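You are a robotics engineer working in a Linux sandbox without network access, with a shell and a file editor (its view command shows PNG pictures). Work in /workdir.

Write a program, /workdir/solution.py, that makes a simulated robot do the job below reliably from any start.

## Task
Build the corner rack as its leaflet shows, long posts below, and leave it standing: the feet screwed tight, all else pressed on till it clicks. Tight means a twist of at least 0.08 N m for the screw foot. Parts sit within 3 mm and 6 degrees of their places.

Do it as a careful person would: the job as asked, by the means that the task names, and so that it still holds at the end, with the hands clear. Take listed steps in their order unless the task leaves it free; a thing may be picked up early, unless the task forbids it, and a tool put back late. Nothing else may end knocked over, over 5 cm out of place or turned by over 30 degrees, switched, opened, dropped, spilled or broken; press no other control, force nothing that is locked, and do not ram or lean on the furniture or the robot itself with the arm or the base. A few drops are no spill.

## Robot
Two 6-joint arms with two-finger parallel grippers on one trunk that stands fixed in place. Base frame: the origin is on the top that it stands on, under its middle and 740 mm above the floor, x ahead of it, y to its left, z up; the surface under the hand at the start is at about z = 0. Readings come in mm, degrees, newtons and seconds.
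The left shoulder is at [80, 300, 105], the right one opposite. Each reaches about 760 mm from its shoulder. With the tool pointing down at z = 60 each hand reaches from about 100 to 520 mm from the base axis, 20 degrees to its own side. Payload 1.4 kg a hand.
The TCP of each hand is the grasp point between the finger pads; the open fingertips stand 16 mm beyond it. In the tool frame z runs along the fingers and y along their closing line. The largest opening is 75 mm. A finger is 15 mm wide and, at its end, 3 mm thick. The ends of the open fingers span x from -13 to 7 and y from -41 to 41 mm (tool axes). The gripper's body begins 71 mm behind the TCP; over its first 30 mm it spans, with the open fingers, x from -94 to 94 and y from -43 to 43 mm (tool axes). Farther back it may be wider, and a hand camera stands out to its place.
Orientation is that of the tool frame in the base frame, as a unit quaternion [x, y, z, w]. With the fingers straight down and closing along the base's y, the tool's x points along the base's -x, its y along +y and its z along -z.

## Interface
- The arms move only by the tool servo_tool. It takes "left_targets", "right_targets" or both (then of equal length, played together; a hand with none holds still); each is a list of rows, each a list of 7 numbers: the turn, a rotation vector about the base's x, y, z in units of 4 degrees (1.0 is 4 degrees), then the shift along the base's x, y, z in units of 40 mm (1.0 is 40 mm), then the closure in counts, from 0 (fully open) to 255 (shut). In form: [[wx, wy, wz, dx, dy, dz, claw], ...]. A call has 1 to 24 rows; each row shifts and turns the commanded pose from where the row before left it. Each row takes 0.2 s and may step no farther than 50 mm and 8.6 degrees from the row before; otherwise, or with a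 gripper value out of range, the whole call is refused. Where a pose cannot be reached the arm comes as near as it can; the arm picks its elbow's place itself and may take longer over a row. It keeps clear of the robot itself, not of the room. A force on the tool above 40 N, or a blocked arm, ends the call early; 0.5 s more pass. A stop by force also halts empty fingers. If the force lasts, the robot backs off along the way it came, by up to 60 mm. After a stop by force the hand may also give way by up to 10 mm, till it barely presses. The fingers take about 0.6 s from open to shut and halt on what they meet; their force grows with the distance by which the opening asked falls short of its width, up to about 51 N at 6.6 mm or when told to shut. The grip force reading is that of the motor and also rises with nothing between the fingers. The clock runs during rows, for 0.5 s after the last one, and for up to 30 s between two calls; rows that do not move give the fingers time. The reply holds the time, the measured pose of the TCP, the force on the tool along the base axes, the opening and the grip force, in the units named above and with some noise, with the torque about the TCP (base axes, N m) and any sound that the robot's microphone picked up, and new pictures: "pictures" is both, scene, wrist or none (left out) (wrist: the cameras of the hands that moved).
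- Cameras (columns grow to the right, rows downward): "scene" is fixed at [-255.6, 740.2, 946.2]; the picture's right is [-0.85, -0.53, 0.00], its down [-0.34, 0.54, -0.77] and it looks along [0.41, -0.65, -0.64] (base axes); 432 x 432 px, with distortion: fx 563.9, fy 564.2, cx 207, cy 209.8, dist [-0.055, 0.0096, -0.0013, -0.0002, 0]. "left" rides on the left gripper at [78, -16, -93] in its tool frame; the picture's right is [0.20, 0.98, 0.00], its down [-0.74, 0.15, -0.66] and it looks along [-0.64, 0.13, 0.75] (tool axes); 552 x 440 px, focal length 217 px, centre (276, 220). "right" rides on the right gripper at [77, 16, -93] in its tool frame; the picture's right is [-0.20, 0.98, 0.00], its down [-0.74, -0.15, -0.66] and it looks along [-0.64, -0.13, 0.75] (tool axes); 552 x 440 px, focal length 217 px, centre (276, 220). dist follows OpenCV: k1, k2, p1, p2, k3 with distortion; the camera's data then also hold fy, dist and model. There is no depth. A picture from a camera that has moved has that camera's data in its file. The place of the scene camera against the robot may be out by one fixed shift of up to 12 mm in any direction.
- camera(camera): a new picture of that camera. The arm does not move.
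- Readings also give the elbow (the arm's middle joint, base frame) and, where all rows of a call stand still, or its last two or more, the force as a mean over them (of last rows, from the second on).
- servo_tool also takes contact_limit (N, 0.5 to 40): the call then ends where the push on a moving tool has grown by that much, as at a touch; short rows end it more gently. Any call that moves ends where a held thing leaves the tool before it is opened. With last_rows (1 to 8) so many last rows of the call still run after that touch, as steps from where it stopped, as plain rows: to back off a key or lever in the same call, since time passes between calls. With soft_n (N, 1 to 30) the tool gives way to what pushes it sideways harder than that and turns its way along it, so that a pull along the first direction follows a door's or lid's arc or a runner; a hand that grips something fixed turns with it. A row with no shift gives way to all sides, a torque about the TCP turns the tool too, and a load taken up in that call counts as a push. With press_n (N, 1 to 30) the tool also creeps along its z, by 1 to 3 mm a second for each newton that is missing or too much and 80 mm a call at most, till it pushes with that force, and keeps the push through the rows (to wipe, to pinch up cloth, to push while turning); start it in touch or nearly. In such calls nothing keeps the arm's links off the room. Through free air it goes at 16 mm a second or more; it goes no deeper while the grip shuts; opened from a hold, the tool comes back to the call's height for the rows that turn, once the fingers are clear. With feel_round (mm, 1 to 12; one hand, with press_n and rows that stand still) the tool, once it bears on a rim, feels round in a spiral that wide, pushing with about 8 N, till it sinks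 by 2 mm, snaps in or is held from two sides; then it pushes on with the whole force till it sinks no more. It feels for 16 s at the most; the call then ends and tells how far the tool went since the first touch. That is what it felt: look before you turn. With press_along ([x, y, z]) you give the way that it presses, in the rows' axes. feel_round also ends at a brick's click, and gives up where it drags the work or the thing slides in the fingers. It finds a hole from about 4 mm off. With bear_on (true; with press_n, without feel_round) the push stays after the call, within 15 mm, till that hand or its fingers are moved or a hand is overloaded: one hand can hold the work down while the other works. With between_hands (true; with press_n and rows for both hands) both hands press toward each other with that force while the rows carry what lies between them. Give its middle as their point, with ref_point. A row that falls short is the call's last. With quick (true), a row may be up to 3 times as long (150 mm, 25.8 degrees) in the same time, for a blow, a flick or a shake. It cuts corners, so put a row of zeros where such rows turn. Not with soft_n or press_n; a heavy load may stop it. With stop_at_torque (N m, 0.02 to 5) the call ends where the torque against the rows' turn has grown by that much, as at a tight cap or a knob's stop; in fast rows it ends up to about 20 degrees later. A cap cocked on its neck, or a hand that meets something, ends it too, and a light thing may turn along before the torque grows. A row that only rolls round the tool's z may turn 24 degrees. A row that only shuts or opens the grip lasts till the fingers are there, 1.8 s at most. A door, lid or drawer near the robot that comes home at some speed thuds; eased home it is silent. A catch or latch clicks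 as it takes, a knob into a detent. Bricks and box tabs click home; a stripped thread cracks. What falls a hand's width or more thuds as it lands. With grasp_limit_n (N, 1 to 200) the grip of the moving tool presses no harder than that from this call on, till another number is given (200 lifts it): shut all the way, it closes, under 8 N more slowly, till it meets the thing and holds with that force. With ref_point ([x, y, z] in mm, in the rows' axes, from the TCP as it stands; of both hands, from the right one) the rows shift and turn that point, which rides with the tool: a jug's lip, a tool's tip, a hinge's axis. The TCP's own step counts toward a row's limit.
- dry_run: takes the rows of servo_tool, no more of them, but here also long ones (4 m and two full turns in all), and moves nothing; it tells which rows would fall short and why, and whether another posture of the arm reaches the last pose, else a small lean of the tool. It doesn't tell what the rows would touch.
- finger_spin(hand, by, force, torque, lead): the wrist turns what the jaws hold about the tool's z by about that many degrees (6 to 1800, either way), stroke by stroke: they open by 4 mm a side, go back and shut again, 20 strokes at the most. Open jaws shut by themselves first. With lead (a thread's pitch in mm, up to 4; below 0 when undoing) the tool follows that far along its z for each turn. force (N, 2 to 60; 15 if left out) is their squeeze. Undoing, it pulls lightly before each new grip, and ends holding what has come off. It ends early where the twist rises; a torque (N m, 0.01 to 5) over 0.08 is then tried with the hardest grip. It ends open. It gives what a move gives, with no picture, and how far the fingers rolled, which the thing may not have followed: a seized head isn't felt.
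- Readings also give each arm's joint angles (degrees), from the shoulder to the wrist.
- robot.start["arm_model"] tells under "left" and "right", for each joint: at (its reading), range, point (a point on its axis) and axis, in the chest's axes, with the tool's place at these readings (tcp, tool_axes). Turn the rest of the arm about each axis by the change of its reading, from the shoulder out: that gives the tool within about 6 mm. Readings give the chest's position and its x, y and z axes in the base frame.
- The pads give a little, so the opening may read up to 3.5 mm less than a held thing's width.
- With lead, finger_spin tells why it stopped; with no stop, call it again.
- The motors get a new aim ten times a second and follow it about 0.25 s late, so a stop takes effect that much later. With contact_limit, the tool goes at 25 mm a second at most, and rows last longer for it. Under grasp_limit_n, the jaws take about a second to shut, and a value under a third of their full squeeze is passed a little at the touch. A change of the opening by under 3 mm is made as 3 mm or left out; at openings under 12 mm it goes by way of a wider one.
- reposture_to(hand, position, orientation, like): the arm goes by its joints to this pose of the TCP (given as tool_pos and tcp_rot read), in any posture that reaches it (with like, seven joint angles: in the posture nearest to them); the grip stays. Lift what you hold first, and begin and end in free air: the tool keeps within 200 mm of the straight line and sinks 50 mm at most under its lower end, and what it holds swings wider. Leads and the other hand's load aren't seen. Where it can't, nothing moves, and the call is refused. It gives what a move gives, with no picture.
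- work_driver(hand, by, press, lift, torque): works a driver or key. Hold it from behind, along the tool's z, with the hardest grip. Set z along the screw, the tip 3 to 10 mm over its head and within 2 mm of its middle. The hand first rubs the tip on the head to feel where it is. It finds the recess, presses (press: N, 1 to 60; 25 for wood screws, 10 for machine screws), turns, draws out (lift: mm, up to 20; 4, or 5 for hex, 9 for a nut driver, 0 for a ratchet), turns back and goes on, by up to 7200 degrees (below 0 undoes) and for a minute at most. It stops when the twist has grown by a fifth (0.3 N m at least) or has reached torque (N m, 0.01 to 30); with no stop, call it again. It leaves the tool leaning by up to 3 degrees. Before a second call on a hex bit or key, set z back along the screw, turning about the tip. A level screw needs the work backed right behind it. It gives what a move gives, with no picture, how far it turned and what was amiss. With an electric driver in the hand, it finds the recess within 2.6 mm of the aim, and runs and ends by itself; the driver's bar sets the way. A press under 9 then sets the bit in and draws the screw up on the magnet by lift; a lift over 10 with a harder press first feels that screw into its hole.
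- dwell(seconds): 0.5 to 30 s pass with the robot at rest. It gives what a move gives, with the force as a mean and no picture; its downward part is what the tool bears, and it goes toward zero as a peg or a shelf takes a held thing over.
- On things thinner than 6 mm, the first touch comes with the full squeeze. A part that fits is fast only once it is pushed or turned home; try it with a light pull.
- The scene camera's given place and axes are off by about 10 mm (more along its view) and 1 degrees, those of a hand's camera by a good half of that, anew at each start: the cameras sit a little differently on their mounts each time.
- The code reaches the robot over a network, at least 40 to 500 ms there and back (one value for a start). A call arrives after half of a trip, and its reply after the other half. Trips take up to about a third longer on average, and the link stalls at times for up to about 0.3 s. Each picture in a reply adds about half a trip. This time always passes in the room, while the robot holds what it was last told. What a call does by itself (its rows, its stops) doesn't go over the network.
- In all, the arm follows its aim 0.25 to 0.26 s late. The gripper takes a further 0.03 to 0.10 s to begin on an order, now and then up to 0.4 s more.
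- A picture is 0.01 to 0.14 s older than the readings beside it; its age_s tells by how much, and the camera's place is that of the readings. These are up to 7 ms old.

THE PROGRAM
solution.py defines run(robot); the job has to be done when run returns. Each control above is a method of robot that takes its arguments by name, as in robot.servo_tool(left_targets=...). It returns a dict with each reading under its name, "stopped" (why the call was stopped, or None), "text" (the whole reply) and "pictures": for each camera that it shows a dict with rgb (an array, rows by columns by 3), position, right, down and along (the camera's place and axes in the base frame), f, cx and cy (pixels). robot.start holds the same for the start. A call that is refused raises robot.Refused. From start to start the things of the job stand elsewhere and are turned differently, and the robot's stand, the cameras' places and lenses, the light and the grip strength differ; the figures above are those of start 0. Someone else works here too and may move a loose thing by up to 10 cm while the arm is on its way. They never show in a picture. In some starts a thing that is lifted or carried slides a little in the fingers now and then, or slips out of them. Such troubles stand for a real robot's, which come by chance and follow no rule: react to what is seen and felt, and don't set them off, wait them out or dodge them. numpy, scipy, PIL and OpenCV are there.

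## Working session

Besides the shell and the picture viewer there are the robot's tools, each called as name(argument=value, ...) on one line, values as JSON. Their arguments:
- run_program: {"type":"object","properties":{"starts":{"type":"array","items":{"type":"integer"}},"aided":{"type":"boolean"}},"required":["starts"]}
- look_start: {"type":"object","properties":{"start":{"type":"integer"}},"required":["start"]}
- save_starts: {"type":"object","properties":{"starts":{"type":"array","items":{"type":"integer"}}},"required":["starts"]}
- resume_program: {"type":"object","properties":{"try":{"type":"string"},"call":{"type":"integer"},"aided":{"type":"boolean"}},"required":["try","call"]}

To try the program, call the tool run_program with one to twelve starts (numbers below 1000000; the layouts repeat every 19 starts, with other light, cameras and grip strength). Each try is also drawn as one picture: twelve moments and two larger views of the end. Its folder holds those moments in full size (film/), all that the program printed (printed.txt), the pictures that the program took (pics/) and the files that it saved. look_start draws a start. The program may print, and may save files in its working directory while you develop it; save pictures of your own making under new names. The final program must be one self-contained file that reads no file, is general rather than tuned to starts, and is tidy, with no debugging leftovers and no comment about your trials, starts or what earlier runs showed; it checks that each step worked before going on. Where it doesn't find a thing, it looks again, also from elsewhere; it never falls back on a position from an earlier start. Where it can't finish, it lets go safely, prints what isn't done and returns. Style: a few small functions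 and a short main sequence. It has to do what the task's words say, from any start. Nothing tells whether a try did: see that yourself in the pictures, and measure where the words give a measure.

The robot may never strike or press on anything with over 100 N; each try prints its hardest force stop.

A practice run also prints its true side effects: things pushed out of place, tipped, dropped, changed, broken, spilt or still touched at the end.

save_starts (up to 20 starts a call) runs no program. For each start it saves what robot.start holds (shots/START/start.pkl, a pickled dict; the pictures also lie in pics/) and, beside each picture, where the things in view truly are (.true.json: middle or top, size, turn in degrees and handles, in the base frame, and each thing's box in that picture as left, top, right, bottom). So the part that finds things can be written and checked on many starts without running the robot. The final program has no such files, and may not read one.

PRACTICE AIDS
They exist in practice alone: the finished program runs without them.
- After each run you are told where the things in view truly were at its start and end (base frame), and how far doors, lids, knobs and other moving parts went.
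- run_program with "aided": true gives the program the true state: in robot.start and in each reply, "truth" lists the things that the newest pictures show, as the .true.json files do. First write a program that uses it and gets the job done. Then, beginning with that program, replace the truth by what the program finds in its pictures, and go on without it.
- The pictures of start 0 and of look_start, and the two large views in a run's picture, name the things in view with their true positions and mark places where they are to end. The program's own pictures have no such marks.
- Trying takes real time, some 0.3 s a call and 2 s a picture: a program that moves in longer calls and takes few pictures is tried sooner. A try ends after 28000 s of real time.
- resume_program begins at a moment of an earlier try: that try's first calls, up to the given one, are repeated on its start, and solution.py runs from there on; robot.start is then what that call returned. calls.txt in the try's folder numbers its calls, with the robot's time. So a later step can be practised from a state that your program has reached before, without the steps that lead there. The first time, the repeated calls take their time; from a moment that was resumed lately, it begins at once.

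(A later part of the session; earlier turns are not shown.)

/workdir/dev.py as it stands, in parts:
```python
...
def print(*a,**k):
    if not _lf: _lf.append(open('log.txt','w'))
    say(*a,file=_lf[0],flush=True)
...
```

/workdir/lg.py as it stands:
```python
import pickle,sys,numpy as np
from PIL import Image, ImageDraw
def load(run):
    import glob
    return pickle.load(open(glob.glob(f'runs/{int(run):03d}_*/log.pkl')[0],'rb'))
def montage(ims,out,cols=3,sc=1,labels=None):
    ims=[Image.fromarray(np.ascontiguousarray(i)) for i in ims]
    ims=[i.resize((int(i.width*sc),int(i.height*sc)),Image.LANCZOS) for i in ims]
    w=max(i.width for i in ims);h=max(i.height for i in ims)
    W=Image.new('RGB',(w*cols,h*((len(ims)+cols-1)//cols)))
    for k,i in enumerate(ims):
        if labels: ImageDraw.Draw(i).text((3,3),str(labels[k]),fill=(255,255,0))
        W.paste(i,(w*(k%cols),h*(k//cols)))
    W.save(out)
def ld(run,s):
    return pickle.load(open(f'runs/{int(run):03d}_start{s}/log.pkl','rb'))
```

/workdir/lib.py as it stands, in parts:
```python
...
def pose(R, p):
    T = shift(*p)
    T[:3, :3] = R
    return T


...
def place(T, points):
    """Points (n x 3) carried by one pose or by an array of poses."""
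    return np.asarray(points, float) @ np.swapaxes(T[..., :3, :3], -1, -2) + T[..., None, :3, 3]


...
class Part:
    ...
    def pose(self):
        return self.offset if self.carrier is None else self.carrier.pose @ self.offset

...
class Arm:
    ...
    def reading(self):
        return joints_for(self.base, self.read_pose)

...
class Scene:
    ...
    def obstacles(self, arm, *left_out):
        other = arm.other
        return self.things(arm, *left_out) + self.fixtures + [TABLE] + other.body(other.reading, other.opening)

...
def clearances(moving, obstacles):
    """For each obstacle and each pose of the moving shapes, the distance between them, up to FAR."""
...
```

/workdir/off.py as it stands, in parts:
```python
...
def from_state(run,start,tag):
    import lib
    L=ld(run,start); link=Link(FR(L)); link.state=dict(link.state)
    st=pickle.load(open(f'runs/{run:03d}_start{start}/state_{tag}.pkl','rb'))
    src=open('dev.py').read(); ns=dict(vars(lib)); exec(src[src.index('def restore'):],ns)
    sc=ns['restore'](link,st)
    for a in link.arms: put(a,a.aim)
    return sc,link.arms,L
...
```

```bash
cd /workdir; cat v.py w.sh off.py; cat dev.py xf.py; ls runs/034_start46 | head -20
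```

```text
# usage: v.py run start [fromstep [tostep]] [-a]  compact log view; hides good measures unless -a
import sys,re
a=[x for x in sys.argv[1:] if x[0]!='-']; al='-a' in sys.argv
lo=int(a[2]) if len(a)>2 else -1; hi=int(a[3]) if len(a)>3 else 99; step=-1; fn=[]
for l in open(f'runs/{int(a[0]):03d}_start{a[1]}/log.txt'):
    l=l.rstrip()
    if l.startswith('STEP'): step=int(l.split()[1])
    if not lo<=step<=hi or l.startswith(('MARK','Traceback','<run_path>')): continue
    m=re.match(r'  File .* in (\S+)',l)
    if m: fn.append(m[1]); continue
    if fn and l.startswith('    ') and not l.startswith(('      down','      push')): continue
    if fn: print('   TB',' '.join(fn)); fn=[]
    m=re.match(r'   measure .* q([\d.]+) h\d+ \[(.*)\] err (.*)',l)
    if m and not al:
        e=max(abs(float(v)) for v in m[3].split(',')) if m[3]!='None' else 0
        if float(m[1])>0.6 and e<=2 and max(abs(float(v)) for v in m[2].split())<4: continue
    if not al and (re.match(r'\s+\d{4} 0\.',l) or 'snap' in l): continue
    print(re.sub(r'np\.float64|[\']','',re.sub(r' +',' ',l)).replace('[ ','[')[:210])
if fn: print('   TB',' '.join(fn))
#!/bin/sh
# w.sh run start from to : only troubles and odd measures
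python3 v.py $1 $2 $3 $4 | grep -v "^ *together\|^ \[\|stroke\|gripped\|^== \| push 1\| push 2\| press \|handover\| site\|seek: lost \[\]" | grep -v "down \(-7\|-4\|-1\)\.0" | awk '/^STEP/{s=$0;next} {if(s){print s; s=""} print}' | python3 -c "
import sys,re
last=None
for l in sys.stdin:
    m=re.match(r' measure .* q([\d.]+) h\d+ \[(.*)\] err (.*)',l)
    if m and float(m[1])>0.45 and max(abs(float(v)) for v in m[2].split()[3:])<5 and (m[3]=='None' or max(abs(float(v)) for v in m[3].split(','))<=4): continue
    if l!=last: print(l.rstrip()[:150])
    last=l"
"""offline helpers: rebuild arms/shots from a logged run"""
import os,pickle,time,numpy as np,cv2
from lib import *
from lg import *
np.set_printoptions(precision=1,suppress=True,linewidth=200)
class FR:
    def __init__(s,L): s.start=L[0]
def shots_of(L,upto=None,link=None,arms=None):
    if link is None:
        link=Link(FR(L)); arms=link.arms
    out=[]
    for k,r in enumerate(L[:upto]):
        if 'left_tool_pos' in r: link.state=r
        if k:
            for a in arms:
                p=(r.get('pictures') or {}).get(a.name)
                if p is not None:
                    s=Shot(a,p['rgb']); s.k=k; s.truth=r.get('truth'); out.append(s)
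    return link,arms,out
def truth_of(L,upto=None):
    T={}
    for r in L[:upto]:
        for t in r.get('truth') or []:
            T.setdefault((t['name'],tuple(t['centre'])),t)
    return list(T.values())
def setup(run,start,n=29):
    L=ld(run,start); link,arms,shots=shots_of(L)
    S=[[s for s in shots if s.arm is a][:len(SURVEY[a.name])] if run>9 else [s for s in shots if s.arm is a] for a in arms]
    for a,ss in zip(arms,S): a.table_tone=table_tone(ss)
    f=f'cache/{run}_{start}.pkl'
    if not os.path.exists(f):
        sightings=[Sighting(n,s,f) for ss in S for s in ss for n,f in trays_in(s).items()]
        trays=calibrate(arms,sightings,[fingertip_pixels(ss) for ss in S])
        pickle.dump(([a.model.errors for a in arms],trays),open(f,'wb'))
    errs,trays=pickle.load(open(f,'rb'))
    for a,e in zip(arms,errs): a.model=a.model.with_errors(e)
    for s in shots: s.locate()
    return L,arms,S,shots,trays
def draw(shot,items,sc=2,crop=None,flip=True):
    im=cv2.resize(shot.rgb,None,fx=sc,fy=sc,interpolation=cv2.INTER_CUBIC)
    for pts,col in items:
        for p in (np.asarray(pts).reshape(-1,2)+.5)*sc-.5:
            if 0<=p[0]<im.shape[1]-1 and 0<=p[1]<im.shape[0]-1: im[int(round(p[1])),int(round(p[0]))]=col
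    if crop is not None:
        c,h=crop; im=np.pad(im,((h*sc,h*sc),(h*sc,h*sc),(0,0))); x,y=(np.clip(c,0,[551,439])*sc).astype(int); im=im[y:y+2*h*sc,x:x+2*h*sc]
    return im[::-1,::-1] if flip else im
SETS=(0,2,4,6,8,11,12,14,16,17)
def true_block(tr):
    f=np.array([t['centre'] for t in tr if 'foot' in t['name']]); yaw=[t['yaw'] for t in tr if 'foot' in t['name']][0]+90
    return shift(*f.mean(0)[:2])@turn(2,yaw)@shift(105)
def offline_scene(st,run=9):
    L,arms,S,shots,trays=setup(run,st); sc=Scene(arms); sc.fixtures=find_fixtures(S[0]+S[1],trays); link=arms[0].link
    link.state=dict(link.state)
    for a in arms: put(a,polar(a,*PARKED))
    return sc,arms,trays,S,L
def put(a,q):
    T=links(a.base,q)[-1]; a.link.state[a.name+'_tool_pos']=T[:3,3]; a.link.state[a.name+'_tcp_rot']=Rotation.from_matrix(T[:3,:3]).as_quat(); a.aim=q
def from_state(run,start,tag):
    import lib
    L=ld(run,start); link=Link(FR(L)); link.state=dict(link.state)
    st=pickle.load(open(f'runs/{run:03d}_start{start}/state_{tag}.pkl','rb'))
    src=open('dev.py').read(); ns=dict(vars(lib)); exec(src[src.index('def restore'):],ns)
    sc=ns['restore'](link,st)
    for a in link.arms: put(a,a.aim)
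    return sc,link.arms,L
def stock(start):
    import lib
    link=Link(FR([pickle.load(open(f'shots/{start}/start.pkl','rb'))])); link.state=dict(link.state)
    st=pickle.load(open(f'cache/stock_{start}.pkl','rb'))
    src=open('dev.py').read(); ns=dict(vars(lib)); exec(src[src.index('def restore'):],ns)
    sc=ns['restore'](link,st)
    for a in link.arms: put(a,polar(a,*PARKED))
    return sc,*link.arms
def stocked(): return sorted(int(f[6:-4]) for f in os.listdir('cache') if f.startswith('stock_'))
def replay(run,start,tag,ks):
    """scene as at a mark, and shots of given calls"""
    sc,arms,L=from_state(run,start,tag); link=arms[0].link; out=[]
    for k in ks:
        link.state=next(L[j] for j in range(k,0,-1) if 'left_tool_pos' in L[j]); n=L[k]['kw']['camera']
        s=Shot([a for a in arms if a.name==n][0],L[k]['pictures'][n]['rgb']); s.truth=L[k].get('truth'); s.k=k; s.state=link.state; out.append(s)
    return sc,out,L
def overlay(s,shape,T,col=(0,255,0)):
    p,n=(sharp_edges if shape.tint is None else outline)(s,shape,T,[]); return s.project(place(T,p)),col


# ======== DEV
import pickle as _pk, time as _t, traceback as _tb
np.set_printoptions(precision=1,suppress=True,linewidth=200)
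say=print; _lf=[]
def print(*a,**k):
    if not _lf: _lf.append(open('log.txt','w'))
    say(*a,file=_lf[0],flush=True)
class Rec:
    def __init__(s,robot):
        s._r=robot; s.start=robot.start; s.Refused=robot.Refused; s.log=[dict(robot.start,call='start',kw={})]
    def __getattr__(s,n):
        def f(**kw):
            r=getattr(s._r,n)(**kw); s.log.append(dict(r,call=n,kw=kw))
            odd={k[:70]:str(v)[:70] for k,v in r.items() if not k.startswith(('left_','right_','chest','truth','pictures','text','right joints','left joints','time','stopped in','stops so','taken')) and v is not None}
            if odd: print('   #',len(s.log)-1,odd)
            return r
        return f
    def save(s): _pk.dump(s.log,open('log.pkl','wb'))
_rb=[]
def truth_err(part,T):
    ts=[t for r in (_rb[0].log[-6:] if _rb else []) for t in r.get('truth') or [] if all(w in t['name'] for w in part.name.split())]
    if not ts: return None
    c=spot(T,(5.5,0,25) if part.shape is RAIL else part.shape.middle); t=min(ts,key=lambda t:norm(c-t['centre']))
    return ','.join('%.0f'%v for v in c-t['centre'])
def run(robot):
    robot=Rec(robot); _rb.append(robot); t0=_t.time()
    try: experiment(robot)
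    except Exception as e: print(_tb.format_exc()); say('EXC',repr(e),[f.name for f in _tb.extract_tb(e.__traceback__)][2:])
    say('calls',len(robot.log),'real %.0f'%(_t.time()-t0)); robot.save()
_first_stock=first_stock
def first_stock(link):
    for st in globals().get('STOCKS',[]):
        if max(np.abs(a.reading-d['home']).max() for a,d in zip(link.arms,st['arms']))<0.08:
            sc=restore(link,st)
            for a in link.arms: a.aim=a.reading; a.follow([polar(a,*RAISED),polar(a,*PARKED)])
            return sc
    return _first_stock(link)
class X:
    def __init__(s,robot):
        s.robot=robot
        if 'STATES' in globals():
            st=dict(robot.start) if 'left_tool_pos' in robot.start else robot.dwell(seconds=0.5); p=dict(right=[1,0,0],down=[0,1,0],along=[0,0,1],position=[0,0,0]); robot.start=dict(st,pictures=dict(left=p,right=p))
            s.link=Link(robot); s.L,s.R=s.link.arms; s.scene=restore(s.link,min(STATES,key=lambda d:abs(d['time']-st['time'])))
        else: s.link=Link(robot); s.L,s.R=s.link.arms; s.scene=first_stock(s.link)
    def now(s,*ns):
        r=s.robot.camera(camera='scene'); return [t for t in r.get('truth',[]) if any(n in t['name'] for n in ns)]
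    def show(s,tag,a,*ns,zmin=-1):
        print(len(s.robot.log)-1,tag,a.pose[:3,3],'w',a.opening,'F',a.read('ft_force'),a.read('ft_torque'),' '.join('%d,%d,%d/%d/%d'%(*t['centre'],t['yaw'],t['tilt']) for t in s.now(*ns) if t['centre'][2]>zmin) if ns else '')
    def mark(s,tag):
        _pk.dump(state_of(s.scene),open(f'state_{tag}.pkl','wb')); print('MARK',tag,'call',len(s.robot.log)-1); say(tag,len(s.robot.log)-1,end='; ')
def call_number(): return len(_rb[0].log)-1 if _rb else 0
def dump(kind,scene,**kw):
    with open('dumps.pkl','ab') as f: _pk.dump(dict(kw,kind=kind,state=state_of(scene),k=call_number()),f)
def state_of(sc):
        idx=lambda c: None if c is None else c.name if isinstance(c,Arm) else sc.parts.index(c)
        names={id(v):k for k,v in globals().items() if isinstance(v,Shape)}
        st=dict(v=1,arms=[dict(home=a.model.home,mount=a.model.given_mount,errors=a.model.errors,aim=a.aim,claw=a.claw,tone=a.table_tone) for a in sc.arms],
                parts=[(p.name,names[id(p.shape)],idx(p.carrier),p.offset,p.fitted,p.fast) for p in sc.parts],fixtures=[f[0].pieces[0] for f in sc.fixtures])
        return st
def restore(link,st):
    for a,d in zip(link.arms,st['arms']):
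        a.model=Calibration(a.base,d['home'],d['mount'],d['errors']); a.aim,a.claw,a.table_tone=d['aim'],d['claw'],d['tone']
    sc=Scene(link.arms); sc.fixtures=[solid(c) for c in st['fixtures'] if c[:,2].min()>-50]
    if not st.get('v'): sc.fixtures[0]=solid(st['fixtures'][0]-[0,3,0])
    for n,sh,c,T,f,*g in st['parts']: sc.parts.append(Part(n,globals()[sh],T)); sc.parts[-1].seat=T if f else None; sc.parts[-1].fast=g[0] if g else f
    for p,(n,sh,c,T,f,*g) in zip(sc.parts,st['parts']): p.carrier=None if c is None else [a for a in link.arms if a.name==c][0] if isinstance(c,str) else sc.parts[c]
    return sc
def experiment(robot):
    x=X(robot); sc=x.scene; steps=leaflet(); n=sum(p.fast for p in sc.parts); n+=n>3 or lean(sc.the('grey tray').pose)<90
    if 'STATES' not in globals(): x.mark('stock')
    for k,step in list(enumerate(steps))[n:globals().get('UPTO',99)]:
        print('STEP',k,step[0],'call',len(robot.log)-1,'t',x.link.state['time']); persist(sc,*step[1:]); x.mark(k)
    say('DONE')
calls.txt
dumps.pkl
film
film.png
log.pkl
log.txt
pics
printed.txt
solution.py
state_0.pkl
state_1.pkl
state_10.pkl
state_11.pkl
state_12.pkl
state_13.pkl
state_14.pkl
state_15.pkl
state_2.pkl
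state_3.pkl
state_4.pkl
```

```bash
cd /workdir; cat src/f_arm.py src/a_geo.py
```

```text
# ---------------------------------------------------------------- driving the arms

BASES = {"left": np.array([60.0, 300.0, 0.0]), "right": np.array([60.0, -300.0, 0.0])}
GIVE = np.degrees(1 / np.array([80.0, 80, 80, 10, 10, 10]))  # degrees off its aim at which a joint gives one N m
PLAY = np.array([1.0, 1.5, 2.0, 4.0, 3.5, 3.0])  # most degrees by which a load and friction hold a joint off its aim
ROW_UNITS, ROW_TURN, QUICK_TURN, ROW_SHIFT = np.array([4, 4, 4, 40, 40, 40]), 7.0, 16.0, 30.0


class Stopped(Trouble):
    """The robot ended a move early."""


class Link:
    """The robot's controls, keeping the newest readings and whether a click was heard."""

    def __init__(self, robot):
        self.robot, self.state, self.clicked = robot, robot.start, False
        self.arms = [Arm(self, name) for name in BASES]

    def call(self, control, **arguments):
        try:
            self.state = getattr(self.robot, control)(**arguments)
        except self.robot.Refused as refusal:
            raise Trouble(f"the robot refused {control}: {refusal}") from refusal
        self.clicked |= "snap" in str(self.state.get("heard"))
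        return self.state


class Arm:
    """One arm. Poses given to it are true poses; it works out the readings that belong to them."""

    def __init__(self, link, name):
        self.link, self.name, self.base, self.claw, self.table_tone = link, name, BASES[name], 0, None
        self.aim, picture = self.reading, link.state["pictures"][name]
        camera = pose(np.transpose([picture[k] for k in ("right", "down", "along")]), picture["position"])
        self.model = Calibration(self.base, self.reading, inv(self.read_pose) @ camera)

    def read(self, key):
        return self.link.state[f"{self.name}_{key}"]

    @property
    def read_pose(self):
        return pose(Rotation.from_quat(self.read("tcp_rot")).as_matrix(), self.read("tool_pos"))

    @property
    def reading(self):
        return joints_for(self.base, self.read_pose)

    @property
    def pose(self):
        return self.model.true_pose(self.reading)

    @property
    def opening(self):
        return self.read("gripper_width")

    @property
    def other(self):
        return next(arm for arm in self.link.arms if arm is not self)

    def body(self, readings, opening):
        """The arm's shapes and their poses, from the upper arm to the fingers."""
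        *frames, side, tool = self.model.true_links(readings)
        hand = [(SIDE_MOTOR, side), (GRIP_MOTOR, tool), (CAMERAS[self.name], tool), (PALM, tool)]
        return [*zip(LINKS, frames), *hand, *[(FINGERS[s], tool @ shift(y=s * opening / 2)) for s in (1, -1)]]

    def look(self):
        return Shot(self, self.link.robot.camera(camera=self.name)["pictures"][self.name]["rgb"])

    def follow(self, aims, pace=ROW_SHIFT, rest=1, **options):
        """Commands these joint readings one after another, by at most `pace` mm a row, then rests."""
        path = [self.aim]
        for aim in aims:
            path += list(joint_line(path[-1], aim, pace, QUICK_TURN if "quick" in options else ROW_TURN)[1:])
        poses = links(self.base, path + path[-1:] * rest)[-1]
        poses[:, :3, 3] = poses[:, :3, 3].round(1)  # the robot rounds its commands like this
        rows = [[*map(float, step / ROW_UNITS), self.claw] for step in gap(poses[1:], poses[:-1])]
        for first in range(0, len(rows), 24):
            reply = self.link.call("servo_tool", **{f"{self.name}_targets": rows[first:first + 24]}, **options)
            if reply["stopped"]:
                self.aim, self.other.aim = self.reading, self.other.reading
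                raise Stopped(reply["stopped"])
            short = re.search(r"out of reach.*?row (\d+).*", reply["text"])
            if short:
                self.aim = path[min(first + int(short[1]), len(path) - 1)]
                raise Stopped(short[0])
        self.aim = path[-1]

    @property
    def lead(self):
        """By how much weight and friction hold the joints off their aims."""
        return np.clip(self.aim - self.reading, -PLAY, PLAY)

    def glide(self, T, pace=10.0):
        """Moves the tool from where it truly is along a straight line, by at most `pace` mm a row."""
        start = self.pose
        step = gap(T, start)
        count = int(max(norm(step[:3]) / (pace / 2), norm(step[3:]) / pace)) + 1
        self.follow(self.model.reading_for(np.array([nudge(start, step * (k + 1) / count) for k in range(count)])) + self.lead)

    def settle(self, T, within=0.8, about=(0, 0, 0)):
        """Brings the tool to a pose and takes out what the joints' friction leaves over at a point of it. Returns the miss."""
        for tries_left in range(6, -1, -1):
            miss = norm((gap(T, self.pose, about) * [1, 1, 1, 1, 1, 0.5]).reshape(2, 3)).max()
            if miss < within or not tries_left:
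                return miss
            self.glide(T, np.clip(miss / 3, 3, 10))

    def strain(self, T, force, point=(0, 0, 0)):
        """How far beyond their readings the soft joints must aim for a point of the tool at poses T to push with a force."""
        readings = self.model.reading_for(T)[..., None, :] + np.eye(7, 6, -1) * 0.01
        work = spot(self.model.true_pose(readings), point) @ force / 1000
        return (GIVE + SAG) * (work[..., 1:] - work[..., :1]) / np.radians(0.01)

    def leaning(self, T, force, point=(0, 0, 0)):
        return self.model.reading_for(T) + self.strain(T, force, point)

    def open_to(self, width):
        claw = claw_for(width)
        if claw != self.claw:
            self.claw = claw
            self.follow([], rest=3, grasp_limit_n=200)

    def grip(self, newtons=200):
        self.claw = 255
        self.follow([], rest=6, grasp_limit_n=newtons)


def claw_for(width):
    return int(round(255 * (1 - min(width, OPEN) / OPEN)))


def joint_line(start, goal, pace, degrees=ROW_TURN):
    """Readings between two postures, close enough together to be rows."""
    if not np.isfinite(goal).all():
        raise Trouble("a goal lies out of reach")
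    poses = links((0, 0, 0), np.linspace(start, goal, 21))[-1]
    steps = gap(poses[1:], poses[:-1]) * 20
    return np.linspace(start, goal, int(max(norm(steps[:, :3]).max() / degrees, norm(steps[:, 3:]).max() / pace)) + 2)


# Survey views as distance and heading from the arm's base, height, tilt, roll and side tilt.
SURVEY = {
    "right": [(420, 18, 180, 22), (430, -4, 180, 22), (330, -6, 165, 9), (230, -8, 160, 4), (150, -8, 150, 6),
              (170, 25, 150, 3), (190, 55, 145, 0), (300, 10, 165, 8), (300, 45, 145, 2), (390, 40, 150, 15),
              (330, 35, 135, 5, 60), (330, 35, 135, 5, -60), (330, 35, 135, 10, 0, 25), (330, 35, 135, 10, 0, -25),
              (400, 32, 135, 35), (270, 30, 140, 0, 30), (270, 30, 140, 0, -30), (340, 62, 140, 5), (420, 58, 150, 20)],
    "left": [(420, -25, 150, 18), (320, -35, 145, 3), (200, -50, 145, 0), (290, -65, 145, 0), (400, -50, 150, 15),
             (270, -45, 130, 0, 60), (270, -45, 130, 0, -60), (270, -45, 130, 5, 0, 25), (270, -45, 130, 5, 0, -25),
             (330, -45, 130, 35)]}
RAISED, PARKED = (337, 0, 165, 10), (250, 0, 200, 20)


def polar(arm, distance, toward, z, *angles):
    """The readings for a tool pose given as in SURVEY."""
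    return arm.model.reading_for(tool_at(arm.base + arc(distance, z, [toward])[0], toward, *angles))


def survey(arm):
    """Pictures of the table from above; the arm ends parked."""
    shots = []
    for view in SURVEY[arm.name]:
        arm.follow([polar(arm, *view)])
        shots.append(arm.look())
    arm.follow([polar(arm, *PARKED)])
    arm.table_tone = table_tone(shots)
    return shots
"""Builds the corner rack: feet, long posts, pink tray, short posts, white tray, finials, guard rail.

Lengths are in mm and poses are 4 x 4 matrices in the base frame. The arms are first calibrated on the
trays' hole patterns; every part is then measured in the hand cameras before it is gripped or set in.
"""
import collections
import contextlib
import functools
import itertools
import re

import cv2
import numpy as np
from scipy.linalg import block_diag
from scipy.ndimage import gaussian_filter, map_coordinates
from scipy.optimize import least_squares
from scipy.spatial import ConvexHull, cKDTree
from scipy.spatial.transform import Rotation

UP = np.array([0.0, 0.0, 1.0])


class Trouble(Exception):
    """A step that could not be done."""


# ---------------------------------------------------------------- poses

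def turn(axis, degrees):
    """Turn about axis 0, 1 or 2; an array of angles gives an array of poses."""
    a = np.radians(degrees)
    i, j = (axis + 1) % 3, (axis + 2) % 3
    T = np.tile(np.eye(4), np.shape(a) + (1, 1))
    T[..., i, i] = T[..., j, j] = np.cos(a)
    T[..., j, i], T[..., i, j] = np.sin(a), -np.sin(a)
    return T


def shift(x=0.0, y=0.0, z=0.0):
    p = np.stack(np.broadcast_arrays(x, y, z), -1)
    T = np.tile(np.eye(4), p.shape[:-1] + (1, 1))
    T[..., :3, 3] = p
    return T


def pose(R, p):
    T = shift(*p)
    T[:3, :3] = R
    return T


def inv(T):
    return np.linalg.inv(T)


def place(T, points):
    """Points (n x 3) carried by one pose or by an array of poses."""
    return np.asarray(points, float) @ np.swapaxes(T[..., :3, :3], -1, -2) + T[..., None, :3, 3]


def spot(T, point):
    return place(T, [point])[..., 0, :]


def nudge(T, step, about=(0, 0, 0)):
    """T turned (degrees) about its own point and shifted, both along the base axes."""
    c = spot(T, about)
    return pose(Rotation.from_rotvec(step[:3], degrees=True).as_matrix(), c + step[3:]) @ shift(*-c) @ T


def gap(A, B, about=(0, 0, 0)):
    """The step that nudges B onto A."""
    w = Rotation.from_matrix((A @ inv(B))[..., :3, :3]).as_rotvec(degrees=True)
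    return np.concatenate([w, spot(A, about) - spot(B, about)], -1)


def norm(v):
    return np.linalg.norm(v, axis=-1)


def unit(v):
    return v / (norm(v)[..., None] + 1e-12)


def heading(v):
    return np.degrees(np.arctan2(v[..., 1], v[..., 0]))


def lean(T):
    """Degrees between a pose's z axis and the vertical."""
    return np.degrees(np.arccos(np.clip(T[..., 2, 2], -1, 1)))


def grid(*ranges):
    return [g.ravel() for g in np.meshgrid(*ranges, indexing="ij")]


# ---------------------------------------------------------------- arm kinematics
# Joints: swing, shoulder, elbow, wrist pitch, wrist side, roll.

UPPER_ARM, FOREARM, ELBOW_KINK, WRIST = 264.0, 252.2, 13.77, 74.0
SHOULDER, TCP_FROM_WRIST = (20.0, 0.0, 105.0), np.array([44.0, 0.0, 166.3])
JOINT_LOW = np.array([-120.0, -88, 2, -88, -88, -118])
JOINT_HIGH = np.array([120.0, 118, 175, 88, 88, 118])


def links(base, q):
    """Poses of the shoulder, elbow, pitch joint, side joint and tool."""
    q = np.moveaxis(np.asarray(q, float), -1, 0)
    shoulder = shift(*base) @ turn(2, q[0]) @ shift(*SHOULDER) @ turn(1, q[1])
    elbow = shoulder @ shift(z=UPPER_ARM) @ turn(1, q[2] - ELBOW_KINK)
    pitch = elbow @ shift(z=FOREARM) @ turn(1, q[3] + ELBOW_KINK)
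    side = pitch @ shift(z=WRIST) @ turn(0, q[4])
    return shoulder, elbow, pitch, side, side @ turn(2, q[5]) @ shift(*TCP_FROM_WRIST)


def joints_for(base, T):
    """Joint angles for tool poses; NaN where the arm is too short."""
    wrist = spot(T, -TCP_FROM_WRIST) - base
    swing = heading(wrist)
    R = (turn(2, -swing) @ T)[..., :3, :3]
    pitch = np.arctan2(R[..., 0, 2], R[..., 2, 2]) % (2 * np.pi)
    side, roll = np.arcsin(np.clip(-R[..., 1, 2], -1, 1)), np.arctan2(R[..., 1, 0], R[..., 1, 1])
    out = norm(wrist[..., :2]) - SHOULDER[0] - WRIST * np.sin(pitch)
    up = wrist[..., 2] - SHOULDER[2] - WRIST * np.cos(pitch)
    cosine = (out ** 2 + up ** 2 - UPPER_ARM ** 2 - FOREARM ** 2) / (2 * UPPER_ARM * FOREARM)
    bend = np.arccos(np.where(np.abs(cosine) <= 1, cosine, np.nan))
    upper = np.arctan2(out, up) - np.arctan2(FOREARM * np.sin(bend), UPPER_ARM + FOREARM * np.cos(bend))
    elbow = bend + np.radians(ELBOW_KINK)
    return np.degrees(np.stack([np.radians(swing), upper, elbow, pitch - upper - elbow, side, roll], -1))


def joint_room(q):
    """Degrees left to the nearest joint limit."""
    return np.nan_to_num(np.minimum(q - JOINT_LOW, JOINT_HIGH - q).min(-1), nan=-99.0)


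def tool_at(point, toward, tilt=0.0, roll=0.0, side=0.0):
    """Tool pose: straight down, then tilted so that the fingers point along the heading `toward`."""
    return shift(*point) @ turn(2, toward) @ turn(1, 180 - np.asarray(tilt)) @ turn(0, side) @ turn(2, roll)
```

```bash
cd /workdir; python3 v.py 34 46 13 13 | cut -c1-190 | head -50; grep -n -i "leant\|lean" runs/034_start46/printed.txt | head; sed -n 910,930p runs/034_start46/calls.txt | cut -c1-200
```

```text
STEP 13 finial call 851 t 1927.8
 push out finial [401.6 -397.1 10.4] [-24.9 -1.7 0. ] 15.466320475747406
 stock guard rail q0.53 h269 [-2.2 0.5 -0.5 -0.8 -0.4 -0.4]
 seek: lost [] 9
 relocate finial right [378.8 -407.3 10.4] [172.5 10.7 10.4] [16. 14.3 15.5 14.1 14.1]
 # 895 {stopped: stopped in row 3 (right hand): the held thing left the tool; the comma}
stopped in row 3 (right hand): the held thing left the tool; the commanded pose is now the measured one; trying again
   TB fetch grasp grip follow
 # 918 {the right forearm leant on something, up to 15 N: }
 # 919 {the right forearm leant on something, up to 22 N: }
 # 921 {the right forearm leant on something, up to 18 N: }
 seek: lost [] 9
 push out finial [379.4 -405. 10.4] [24.8 -3.5 0. ] 14.496136284746845
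 measure finial q0.02 h1 [1.5 -0.4 -1.5 -2.4 4.9 -0.7] err 168,8,-0
the finial is not where it was; trying again
 stock finial q0.05 h7 [-0.2 0.1 0.5 -0.3 -8.4 0.2]
 seek: lost [] 9
 relocate finial right [210.5 -406.7 10.4] [204.1 34.6 10.4] [17.7 15.1 16.4 16.6 21.4]
 gripped finial at 29.6 of 31.0 [0.2 0.3 0.1 -1.4 1. 0.1]
 down -7.0 [1. -0.5 -0.1 1.9 4.9 -0.6] [0.0, -1.2, 2.7]
 measure finial q0.77 h49 [0.3 0.1 -3.3 1.6 6.2 0.1] err -0,2,-0
== finial right [205.7 40.8 10.4] 6.3 tilt 80
 gripped finial at 19.5 of 21.0 [-0. 0.2 0. -0.9 0.3 0.2]
 together finial [(0, r, 0.97, 34, 2,4,1), (0, l, 0.76, 26, -1,-1,1), (1, r, 0.76, 204, -0,0,-1), (1, l, 0.86, 438, -1,0,1)]
 [-0. 1. -0.4 1.8 0.1 -1.8 0.1 0.3 0. -1.8 -0.6 0.5 -0.5 0. 0. -0.9 0. 1.9] 4.2
 down -4.0 [0.3 -1.2 0.2 0. 0.6 2. ] [-0.1, -0.6, 2.5]
 push 18 True [0. 0.2 -0.2 -0.1 -0.3 -1.1] [0.0, -0.1, 0.3] 14.6
910 2075.9 s camera
911 2078.7 s servo_tool
912 2079.0 s camera
913 2082.0 s servo_tool
914 2084.7 s servo_tool
915 2085.1 s camera
916 2089.7 s servo_tool
917 2090.1 s camera
918 2097.8 s servo_tool
919 2099.5 s servo_tool
920 2099.8 s camera
921 2104.1 s servo_tool
922 2112.1 s servo_tool
923 2114.7 s servo_tool
924 2115.0 s camera
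925 2118.3 s servo_tool
926 2120.4 s servo_tool
927 2120.8 s camera
928 2125.9 s servo_tool
929 2126.3 s camera
930 2130.0 s servo_tool
```

```bash
cd /workdir; sed -n 1,208p src/b_shapes.py
```

```text
# ---------------------------------------------------------------- shapes

FAR = 25.0


def arc(radius, z, degrees, centre=(0, 0)):
    a = np.radians(degrees)
    return np.c_[centre[0] + radius * np.cos(a), centre[1] + radius * np.sin(a), np.full(len(a), z)]


def barrel(*profile, centre=(0, 0)):
    """Corners of a round piece, from (radius, z) pairs."""
    return np.vstack([arc(r, z, np.arange(0, 360, 12), centre) for r, z in profile])


def box(xs, ys, zs):
    return np.array(list(itertools.product(xs, ys, zs)), float)


def slab(outline, *heights):
    return np.array([[p[0], p[1], z] for p in outline for z in heights])


def edge(points):
    """A sharp edge as rows of point and direction."""
    return np.c_[points, unit(np.gradient(points, axis=0, edge_order=2))]


def rim(radius, z, centre, count):
    return edge(arc(radius, z, np.arange(-1, count + 1) * 360 / count, centre))[1:-1]


def surface(corners, spacing):
    """Points spread evenly over a convex piece."""
    points = []
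    for triangle in corners[ConvexHull(corners).simplices]:
        a, b, c = np.roll(triangle, 1 - norm(triangle - np.roll(triangle, 1, 0)).argmin(), 0)
        u, v = grid(*[np.linspace(0, 1, int(norm(side) * 1.5 / spacing) + 2) for side in (b - a, c - a)])
        points.append((a + u[:, None] * (b - a)) * (1 - v[:, None]) + v[:, None] * c)
    points = np.vstack(points)
    points = points[np.argsort(-norm(points - corners.mean(0)))]
    return points[np.unique(np.floor(points / spacing).astype(int) @ [1, 1000, 1000000], return_index=True)[1]]


class Shape:
    """A union of convex pieces. It is seen by its sharp edges, or by its outline in a colour (`tint`)."""

    def __init__(self, pieces, spacing=4.0, edges=None, tint=None):
        self.pieces, self.edges, self.tint = pieces, edges, tint
        self.planes = [np.unique(ConvexHull(p).equations.round(5), axis=0) for p in pieces]
        spacings = np.broadcast_to(spacing, len(pieces))
        skins, corners = [surface(*pair) for pair in zip(pieces, spacings)], np.vstack(pieces)
        self.skin, self.pads = np.vstack(skins), np.repeat(np.maximum(spacings - 4, 0) / 2, list(map(len, skins)))
        self.middle, self.half = (corners.min(0) + corners.max(0)) / 2, np.ptp(corners, axis=0) / 2
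        self.reach = norm(corners - self.middle).max()

    def distance(self, points, far=FAR):
        """A lower bound of the points' distance from the shape, below zero inside; rough beyond `far`."""
        distance = np.maximum.reduce([np.abs(points[..., k] - self.middle[k]) - self.half[k] for k in range(3)])
        near = distance < far
        if near.any():
            closest = np.minimum.reduce([(p[:, :3] @ points[near].T + p[:, 3:]).max(0) for p in self.planes])
            distance[near] = np.maximum(closest, distance[near])
        return distance

    def hides(self, eye, points, slack=1.5):
        """Which points lie behind the shape as seen from the eye, all in the shape's frame."""
        rays, hidden = points - eye, np.zeros(len(points), bool)
        length = norm(rays)
        near = norm(np.cross(rays, self.middle - eye)) < self.reach * length
        for planes in self.planes if near.any() else []:
            slope = rays[near] @ planes[:, :3].T + 1e-9
            hit = -(planes[:, :3] @ eye + planes[:, 3]) / slope
            enter, leave = np.where(slope < 0, hit, 0).max(1), np.where(slope > 0, hit, 9).min(1)
            hidden[near] |= (enter < leave) & (enter < 1 - slack / length[near])
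        return hidden


# A tray's frame: origin under its corner socket, x along its middle line, z up when it stands upright.
SIDE = 128.5
SOCKETS = np.array([[0, 0], [1, 1], [1, -1]]) * SIDE / np.sqrt(2)
RAIL_SOCKETS = np.array([[113.6, 57.9], [113.6, -57.9]])
TRAY_HEIGHT, WALL_TOP, FLOOR_TOP = 30.0, 27.6, 2.7
DRAINS = np.vstack([arc(r, 0, np.linspace(-33, 33, n))
                    for r, n in ((35.1, 3), (55.2, 5), (75.3, 7), (95.4, 9), (113.4, 9))])


def side_wall(sign, offset, z, lengths):
    return place(turn(2, 45 * sign), [[s, sign * offset, z] for s in lengths])


def tray_shape(rail_sockets=False):
    walls = [np.vstack([side_wall(s, d, 0, (0, SIDE)) for d in (9.0, 6.5)]) for s in (1, -1)]
    walls += [np.vstack([arc(SIDE + d, 0, [a, a + 15]) for d in (9.5, 7.0)]) for a in range(-45, 45, 15)]
    pieces = [slab(w, 0, WALL_TOP) for w in walls] + [slab(np.vstack(walls), 0, FLOOR_TOP)]
    pieces += [barrel((10.4, 0), (10.4, TRAY_HEIGHT), centre=c) for c in SOCKETS]
    edges = [rim(r, z, c, 8) for c in DRAINS for r, z in ((2.7, 0.6), (3.2, FLOOR_TOP))]
    edges += [rim(8.7, z, c, 32) for c in SOCKETS for z in (0, TRAY_HEIGHT)]
    for out, z in ((9.0, 0.3), (9.0, WALL_TOP), (6.4, WALL_TOP)):
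        edges += [edge(side_wall(s, out, z, np.linspace(14, SIDE - 14, 20))) for s in (1, -1)]
        edges += [edge(arc(SIDE + out, z, np.linspace(-38, 38, 36)))]
    if rail_sockets:
        pieces += [barrel((6.0, 0), (6.0, TRAY_HEIGHT), centre=c) for c in RAIL_SOCKETS]
        edges += [rim(4.9, TRAY_HEIGHT, c, 16) for c in RAIL_SOCKETS]
    return Shape(pieces, 7, np.vstack(edges))


TRAY, TOP_TRAY = tray_shape(), tray_shape(rail_sockets=True)

BRASS, BLACK = np.array([0.0, 1.0, -1.0]), np.full(3, -1 / 3)


def post_shape(length):
    return Shape([barrel((6.2, 0), (7, 1), (7, length - 1), (6.2, length))], tint=BRASS)


def rail_shape(radius=3.2, height=44.2, mitre=6.0):
    """The guard rail; its origin lies between the ends of its legs."""
    x, y = RAIL_SOCKETS[0]
    bend, spread = np.hypot(x, y), np.degrees(np.arctan2(y, x))
    bar = arc(bend, height, np.linspace(-1, 1, 7) * (spread - np.degrees(mitre / bend)), (-x, 0))
    line = np.vstack([[[0, -y, 0], [0, -y, height - mitre]], bar, [[0, y, height - mitre], [0, y, 0]]])
    pieces = []
    for a, b in zip(line, line[1:]):
        along = Rotation.align_vectors([b - a], [UP])[0].as_matrix()
        pieces.append(place(pose(along, a), barrel((radius, 0), (radius, norm(b - a)))[::2]))
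    return Shape(pieces, tint=BRASS)


# Feet and finials have their origin at the peg's end and posts at one end, with z along the axis.
FOOT = Shape([barrel((7, 0), (7, 12)), barrel((13.6, 12), (13.6, 28))], tint=BLACK)
FINIAL = Shape([barrel((6.2, 0), (7, 1), (7, 12)), barrel((10.5, 12), (10.5, 21), (9.3, 25.5), (6, 28.8), (2, 30))], tint=BRASS)
LONG_POST, SHORT_POST, RAIL = post_shape(108), post_shape(76), rail_shape()

# The wooden block holds the parts in rows of three holes.
BLOCK_TOP, BLOCK_COLUMNS, BLOCK_ROWS = 21.0, (56, 0, -56), {"foot": -105, "finial": -49, "short post": 7, "long post": 63}


def block_shape():
    edges = [edge(np.linspace([-135, y, z], [135, y, z], 50)) for y in (-84, 84) for z in (0.5, BLOCK_TOP)]
    edges += [edge(np.linspace([x, -76, z], [x, 76, z], 30)) for x in (-142, 142) for z in (0.5, BLOCK_TOP)]
    edges += [rim(7.7, BLOCK_TOP, (BLOCK_ROWS["finial"], y), 24) for y in BLOCK_COLUMNS]
    return Shape([box((-142, 142), (-84, 84), (0, BLOCK_TOP))], 50, np.vstack(edges))


BLOCK = block_shape()

# A finger's frame is the tool's, moved out to its pad; it is given for the finger on the +y side.
FINGER_LAYERS = [box((-8, 6), (0, 3), [17]), box((-26, 6), (0, 7), [0]), box((-46, 7), (0, 14), [-20]),
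                 box((-68, 8), (0, 30), [-37]), box((-100, 10), (0, 30), [-50, -65])]
FINGERS = {sign: Shape([np.vstack(pair) * [1, sign, 1] for pair in zip(FINGER_LAYERS, FINGER_LAYERS[1:])], [4, 7, 10, 15])
           for sign in (1, -1)}
SHADE = Shape([box((-20, 14), (-16, 16), (-40, 6))], 16)  # between the fingers a part is too dark to show its outline
PALM = Shape([box((-95, 14), (-46, 46), (-85, -62))], 16)
FINGERTIP, OPEN = np.array([4.8, 39.7, 17.2]), 75.0
CAMERAS = {name: Shape([box((68, 102), (y - 16, y + 16), (-124, -90)), box((-16, 75), (y - 14, y + 14), (-130, -100))], 16)
           for name, y in (("left", -16), ("right", 16))}
GRIP_MOTOR = Shape([barrel((30, -180), (30, -85), centre=(-44, 0))[::2]], 20)
SIDE_MOTOR = Shape([box((-84, 32), (-32, 32), (-34, 32))], 24)
LINKS = [Shape([barrel((50, -25), (50, UPPER_ARM + 20))[::2]], 28),
         Shape([np.vstack([box((-90, 40), (-40, 40), (-48, 30)), barrel((36, FOREARM + 20))[::2]])], 28),
         Shape([barrel((34, -25), (34, 50))[::2]], 28)]


class Part:
    """A thing on the table, in the rack or in a hand; its pose is kept relative to what carries it."""

    def __init__(self, name, shape, T):
        self.name, self.shape, self.carrier, self.offset = name, shape, None, T
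        self.lost = self.fast = False
        self.origin, self.seat, self.grip, self.turned = T, None, None, 0

    @property
    def fitted(self):
        return self.seat is not None

    @property
    def pose(self):
        return self.offset if self.carrier is None else self.carrier.pose @ self.offset

    @pose.setter
    def pose(self, T):
        self.offset = T if self.carrier is None else inv(self.carrier.pose) @ T

    @property
    def middle(self):
        return spot(self.pose, self.shape.middle)

    @property
    def root(self):
        """The part itself, or the lowest tray that it is fast with."""
        return self.carrier.root if self.fast else self

    def shift_to(self, T):
        """Puts the part at a pose, together with all that it is fast with."""
        self.root.pose = T @ inv(self.pose) @ self.root.pose

    def rides_on(self, carrier):
        return self is carrier or self.carrier is carrier or isinstance(self.carrier, Part) and self.carrier.rides_on(carrier)

    def fit(self, tray, seat, fast=False):
        self.carrier, self.offset, self.seat, self.fast = tray, seat, seat, fast

    def hand_to(self, carrier):
        T, self.carrier = self.pose, carrier
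        self.pose = T
```

```bash
cd /workdir; cat > /tmp/a1.py <<'E'
from off import *
sc,arms,L=from_state(34,46,12); l,r=arms
link=l.link
for k in range(912,924):
    d=L[k]
    if d['call']!='servo_tool': continue
    link.state=d
    n=[len(v) for kk,v in d['kw'].items() if 'targets' in kk]
    print(k,list(d['kw'])[:1],n,'q',r.reading,'pos',r.pose[:3,3],'elbow',d['right_elbow'],'left',l.pose[:3,3])
    body=r.body(r.reading[None],r.opening)
    obs=sc.obstacles(r)
    for b,(s,T) in enumerate(body[:4]):
        c=clearances([(s,T)],obs)[:,0]
        if c.min()<25: print('    link',b,[(i,round(float(c[i]),1)) for i in np.flatnonzero(c<25)])
print([ (i,p.name) for i,p in enumerate([p for p in sc.parts if not p.lost])], len(sc.fixtures))
for f in sc.fixtures: print(place(f[1],f[0].pieces[0]).min(0),place(f[1],f[0].pieces[0]).max(0))
print(L[918]['text'][-700:])
E
python3 /tmp/a1.py 2>&1 || PYTHONPATH=. python3 /tmp/a1.py
```

```text
913 ['right_targets'] [9] q [-0.4 -7.9 95.6 75.7 -1.4  1.3] pos [ 311.2 -297.3  198.1] elbow [44.0, -299.9, 367.0] left [309.9 298.9 199.4]
    link 0 [(np.int64(23), -39.1)]
914 ['right_targets'] [8] q [  3.9   0.5 116.2  57.7 -33.3  32.6] pos [ 299.7 -171.3  109.2] elbow [82.1, -297.9, 368.9] left [310.  298.9 199.5]
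    link 0 [(np.int64(23), -38.2)]
916 ['right_targets'] [16] q [ 60.1 -13.7 118.5  56.7  30.6  55.9] pos [229.5 -89.2 132.1] elbow [39.0, -337.0, 361.2] left [310.  298.9 199.5]
    link 0 [(np.int64(23), -51.0)]
918 ['right_targets'] [24] q [ 23.3 -45.  150.3  28.  -37.6 -69.5] pos [ 252.2 -137.   126.1] elbow [-92.9, -366.0, 291.9] left [310.  298.6 199.7]
    link 0 [(np.int64(21), 21.2), (np.int64(23), -58.8)]
919 ['right_targets'] [3] q [ 21.8 -47.7 149.8  39.  -35.7 -62.1] pos [ 225.  -158.8  105.7] elbow [-103.2, -365.0, 282.8] left [310.  298.4 199.7]
    link 0 [(np.int64(21), 20.5), (np.int64(23), -60.6)]
921 ['right_targets'] [16] q [-0.2 -8.5 95.5 75.9 -1.1  0.6] pos [ 309.4 -297.9  201.4] elbow [40.0, -300.0, 365.9] left [309.9 299.1 199.9]
    link 0 [(np.int64(23), -39.2)]
922 ['right_targets'] [3] q [-0.2 -8.2 94.9 76.2 -1.   0.8] pos [ 310.4 -298.   202.4] elbow [41.9, -299.8, 365.9] left [310.  299.1 200. ]
    link 0 [(np.int64(23), -39.2)]
923 ['right_targets'] [8] q [-19.8  -5.9 127.5  36.4  -7.8 -28.4] pos [ 329.5 -399.8   58.2] elbow [52.8, -297.0, 368.0] left [310.  299.1 200. ]
    link 0 [(np.int64(23), -38.3)]
    link 3 [(np.int64(17), 11.9)]
[(0, 'grey tray'), (1, 'pink tray'), (2, 'white tray'), (3, 'block'), (4, 'foot'), (5, 'foot'), (6, 'foot'), (7, 'short post'), (8, 'short post'), (9, 'short post'), (10, 'long post'), (11, 'long post'), (12, 'long post'), (13, 'guard rail'), (14, 'finial'), (15, 'finial'), (16, 'finial')] 8
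[-300. -900.    0.] [ 900. -455.  900.]
[ 553. -314.    0.] [760. 700. 330.]
[130.  305.1   0. ] [700. 700.  60.]
[-55.  -54.7   0. ] [ 55.   54.7 700. ]
[ -40. -405.    0.] [ 100. -195.   20.]
[-40. 195.   0.] [100. 405.  20.]
[   5.  -354.7    0. ] [ 115.  -245.3  150. ]
[  5.  245.3   0. ] [115.  354.7 150. ]
t_ft_torque: [-0.03, -0.02, -0.05]
left_gripper_width: 35.1
left_grip_force: 0.1
left_joint angles: [-2.0, -16.2, 0.0, 100.0, 69.3, 86.4, -2.0]
left_elbow: [7.1, 298.0, 358.9]
right_tool_pos: [255.9, -140.8, 115.5]
right_tcp_rot: [0.717, -0.507, -0.125, -0.461]
right_ft_force: [6.8, 2.7, -2.2]
right_ft_torque: [0.02, -0.11, -0.01]
right_gripper_width: 14.0
right_grip_force: 0.1
right_joint angles: [23.3, -45.0, 0.0, 150.3, 28.0, 52.5, -69.4]
right_elbow: [-92.9, -366.0, 291.9]
right joints allow a turn about the tool's z of: [210.0, -40.0]
the right forearm leant on something, up to 15 N
chest position: [0.0, -0.1, 104.9]
chest axes: [[1.0, 0.0, 0.0], [0.0, 1.0, -0.0001], [0.0, 0.0001, 1.0]]
```

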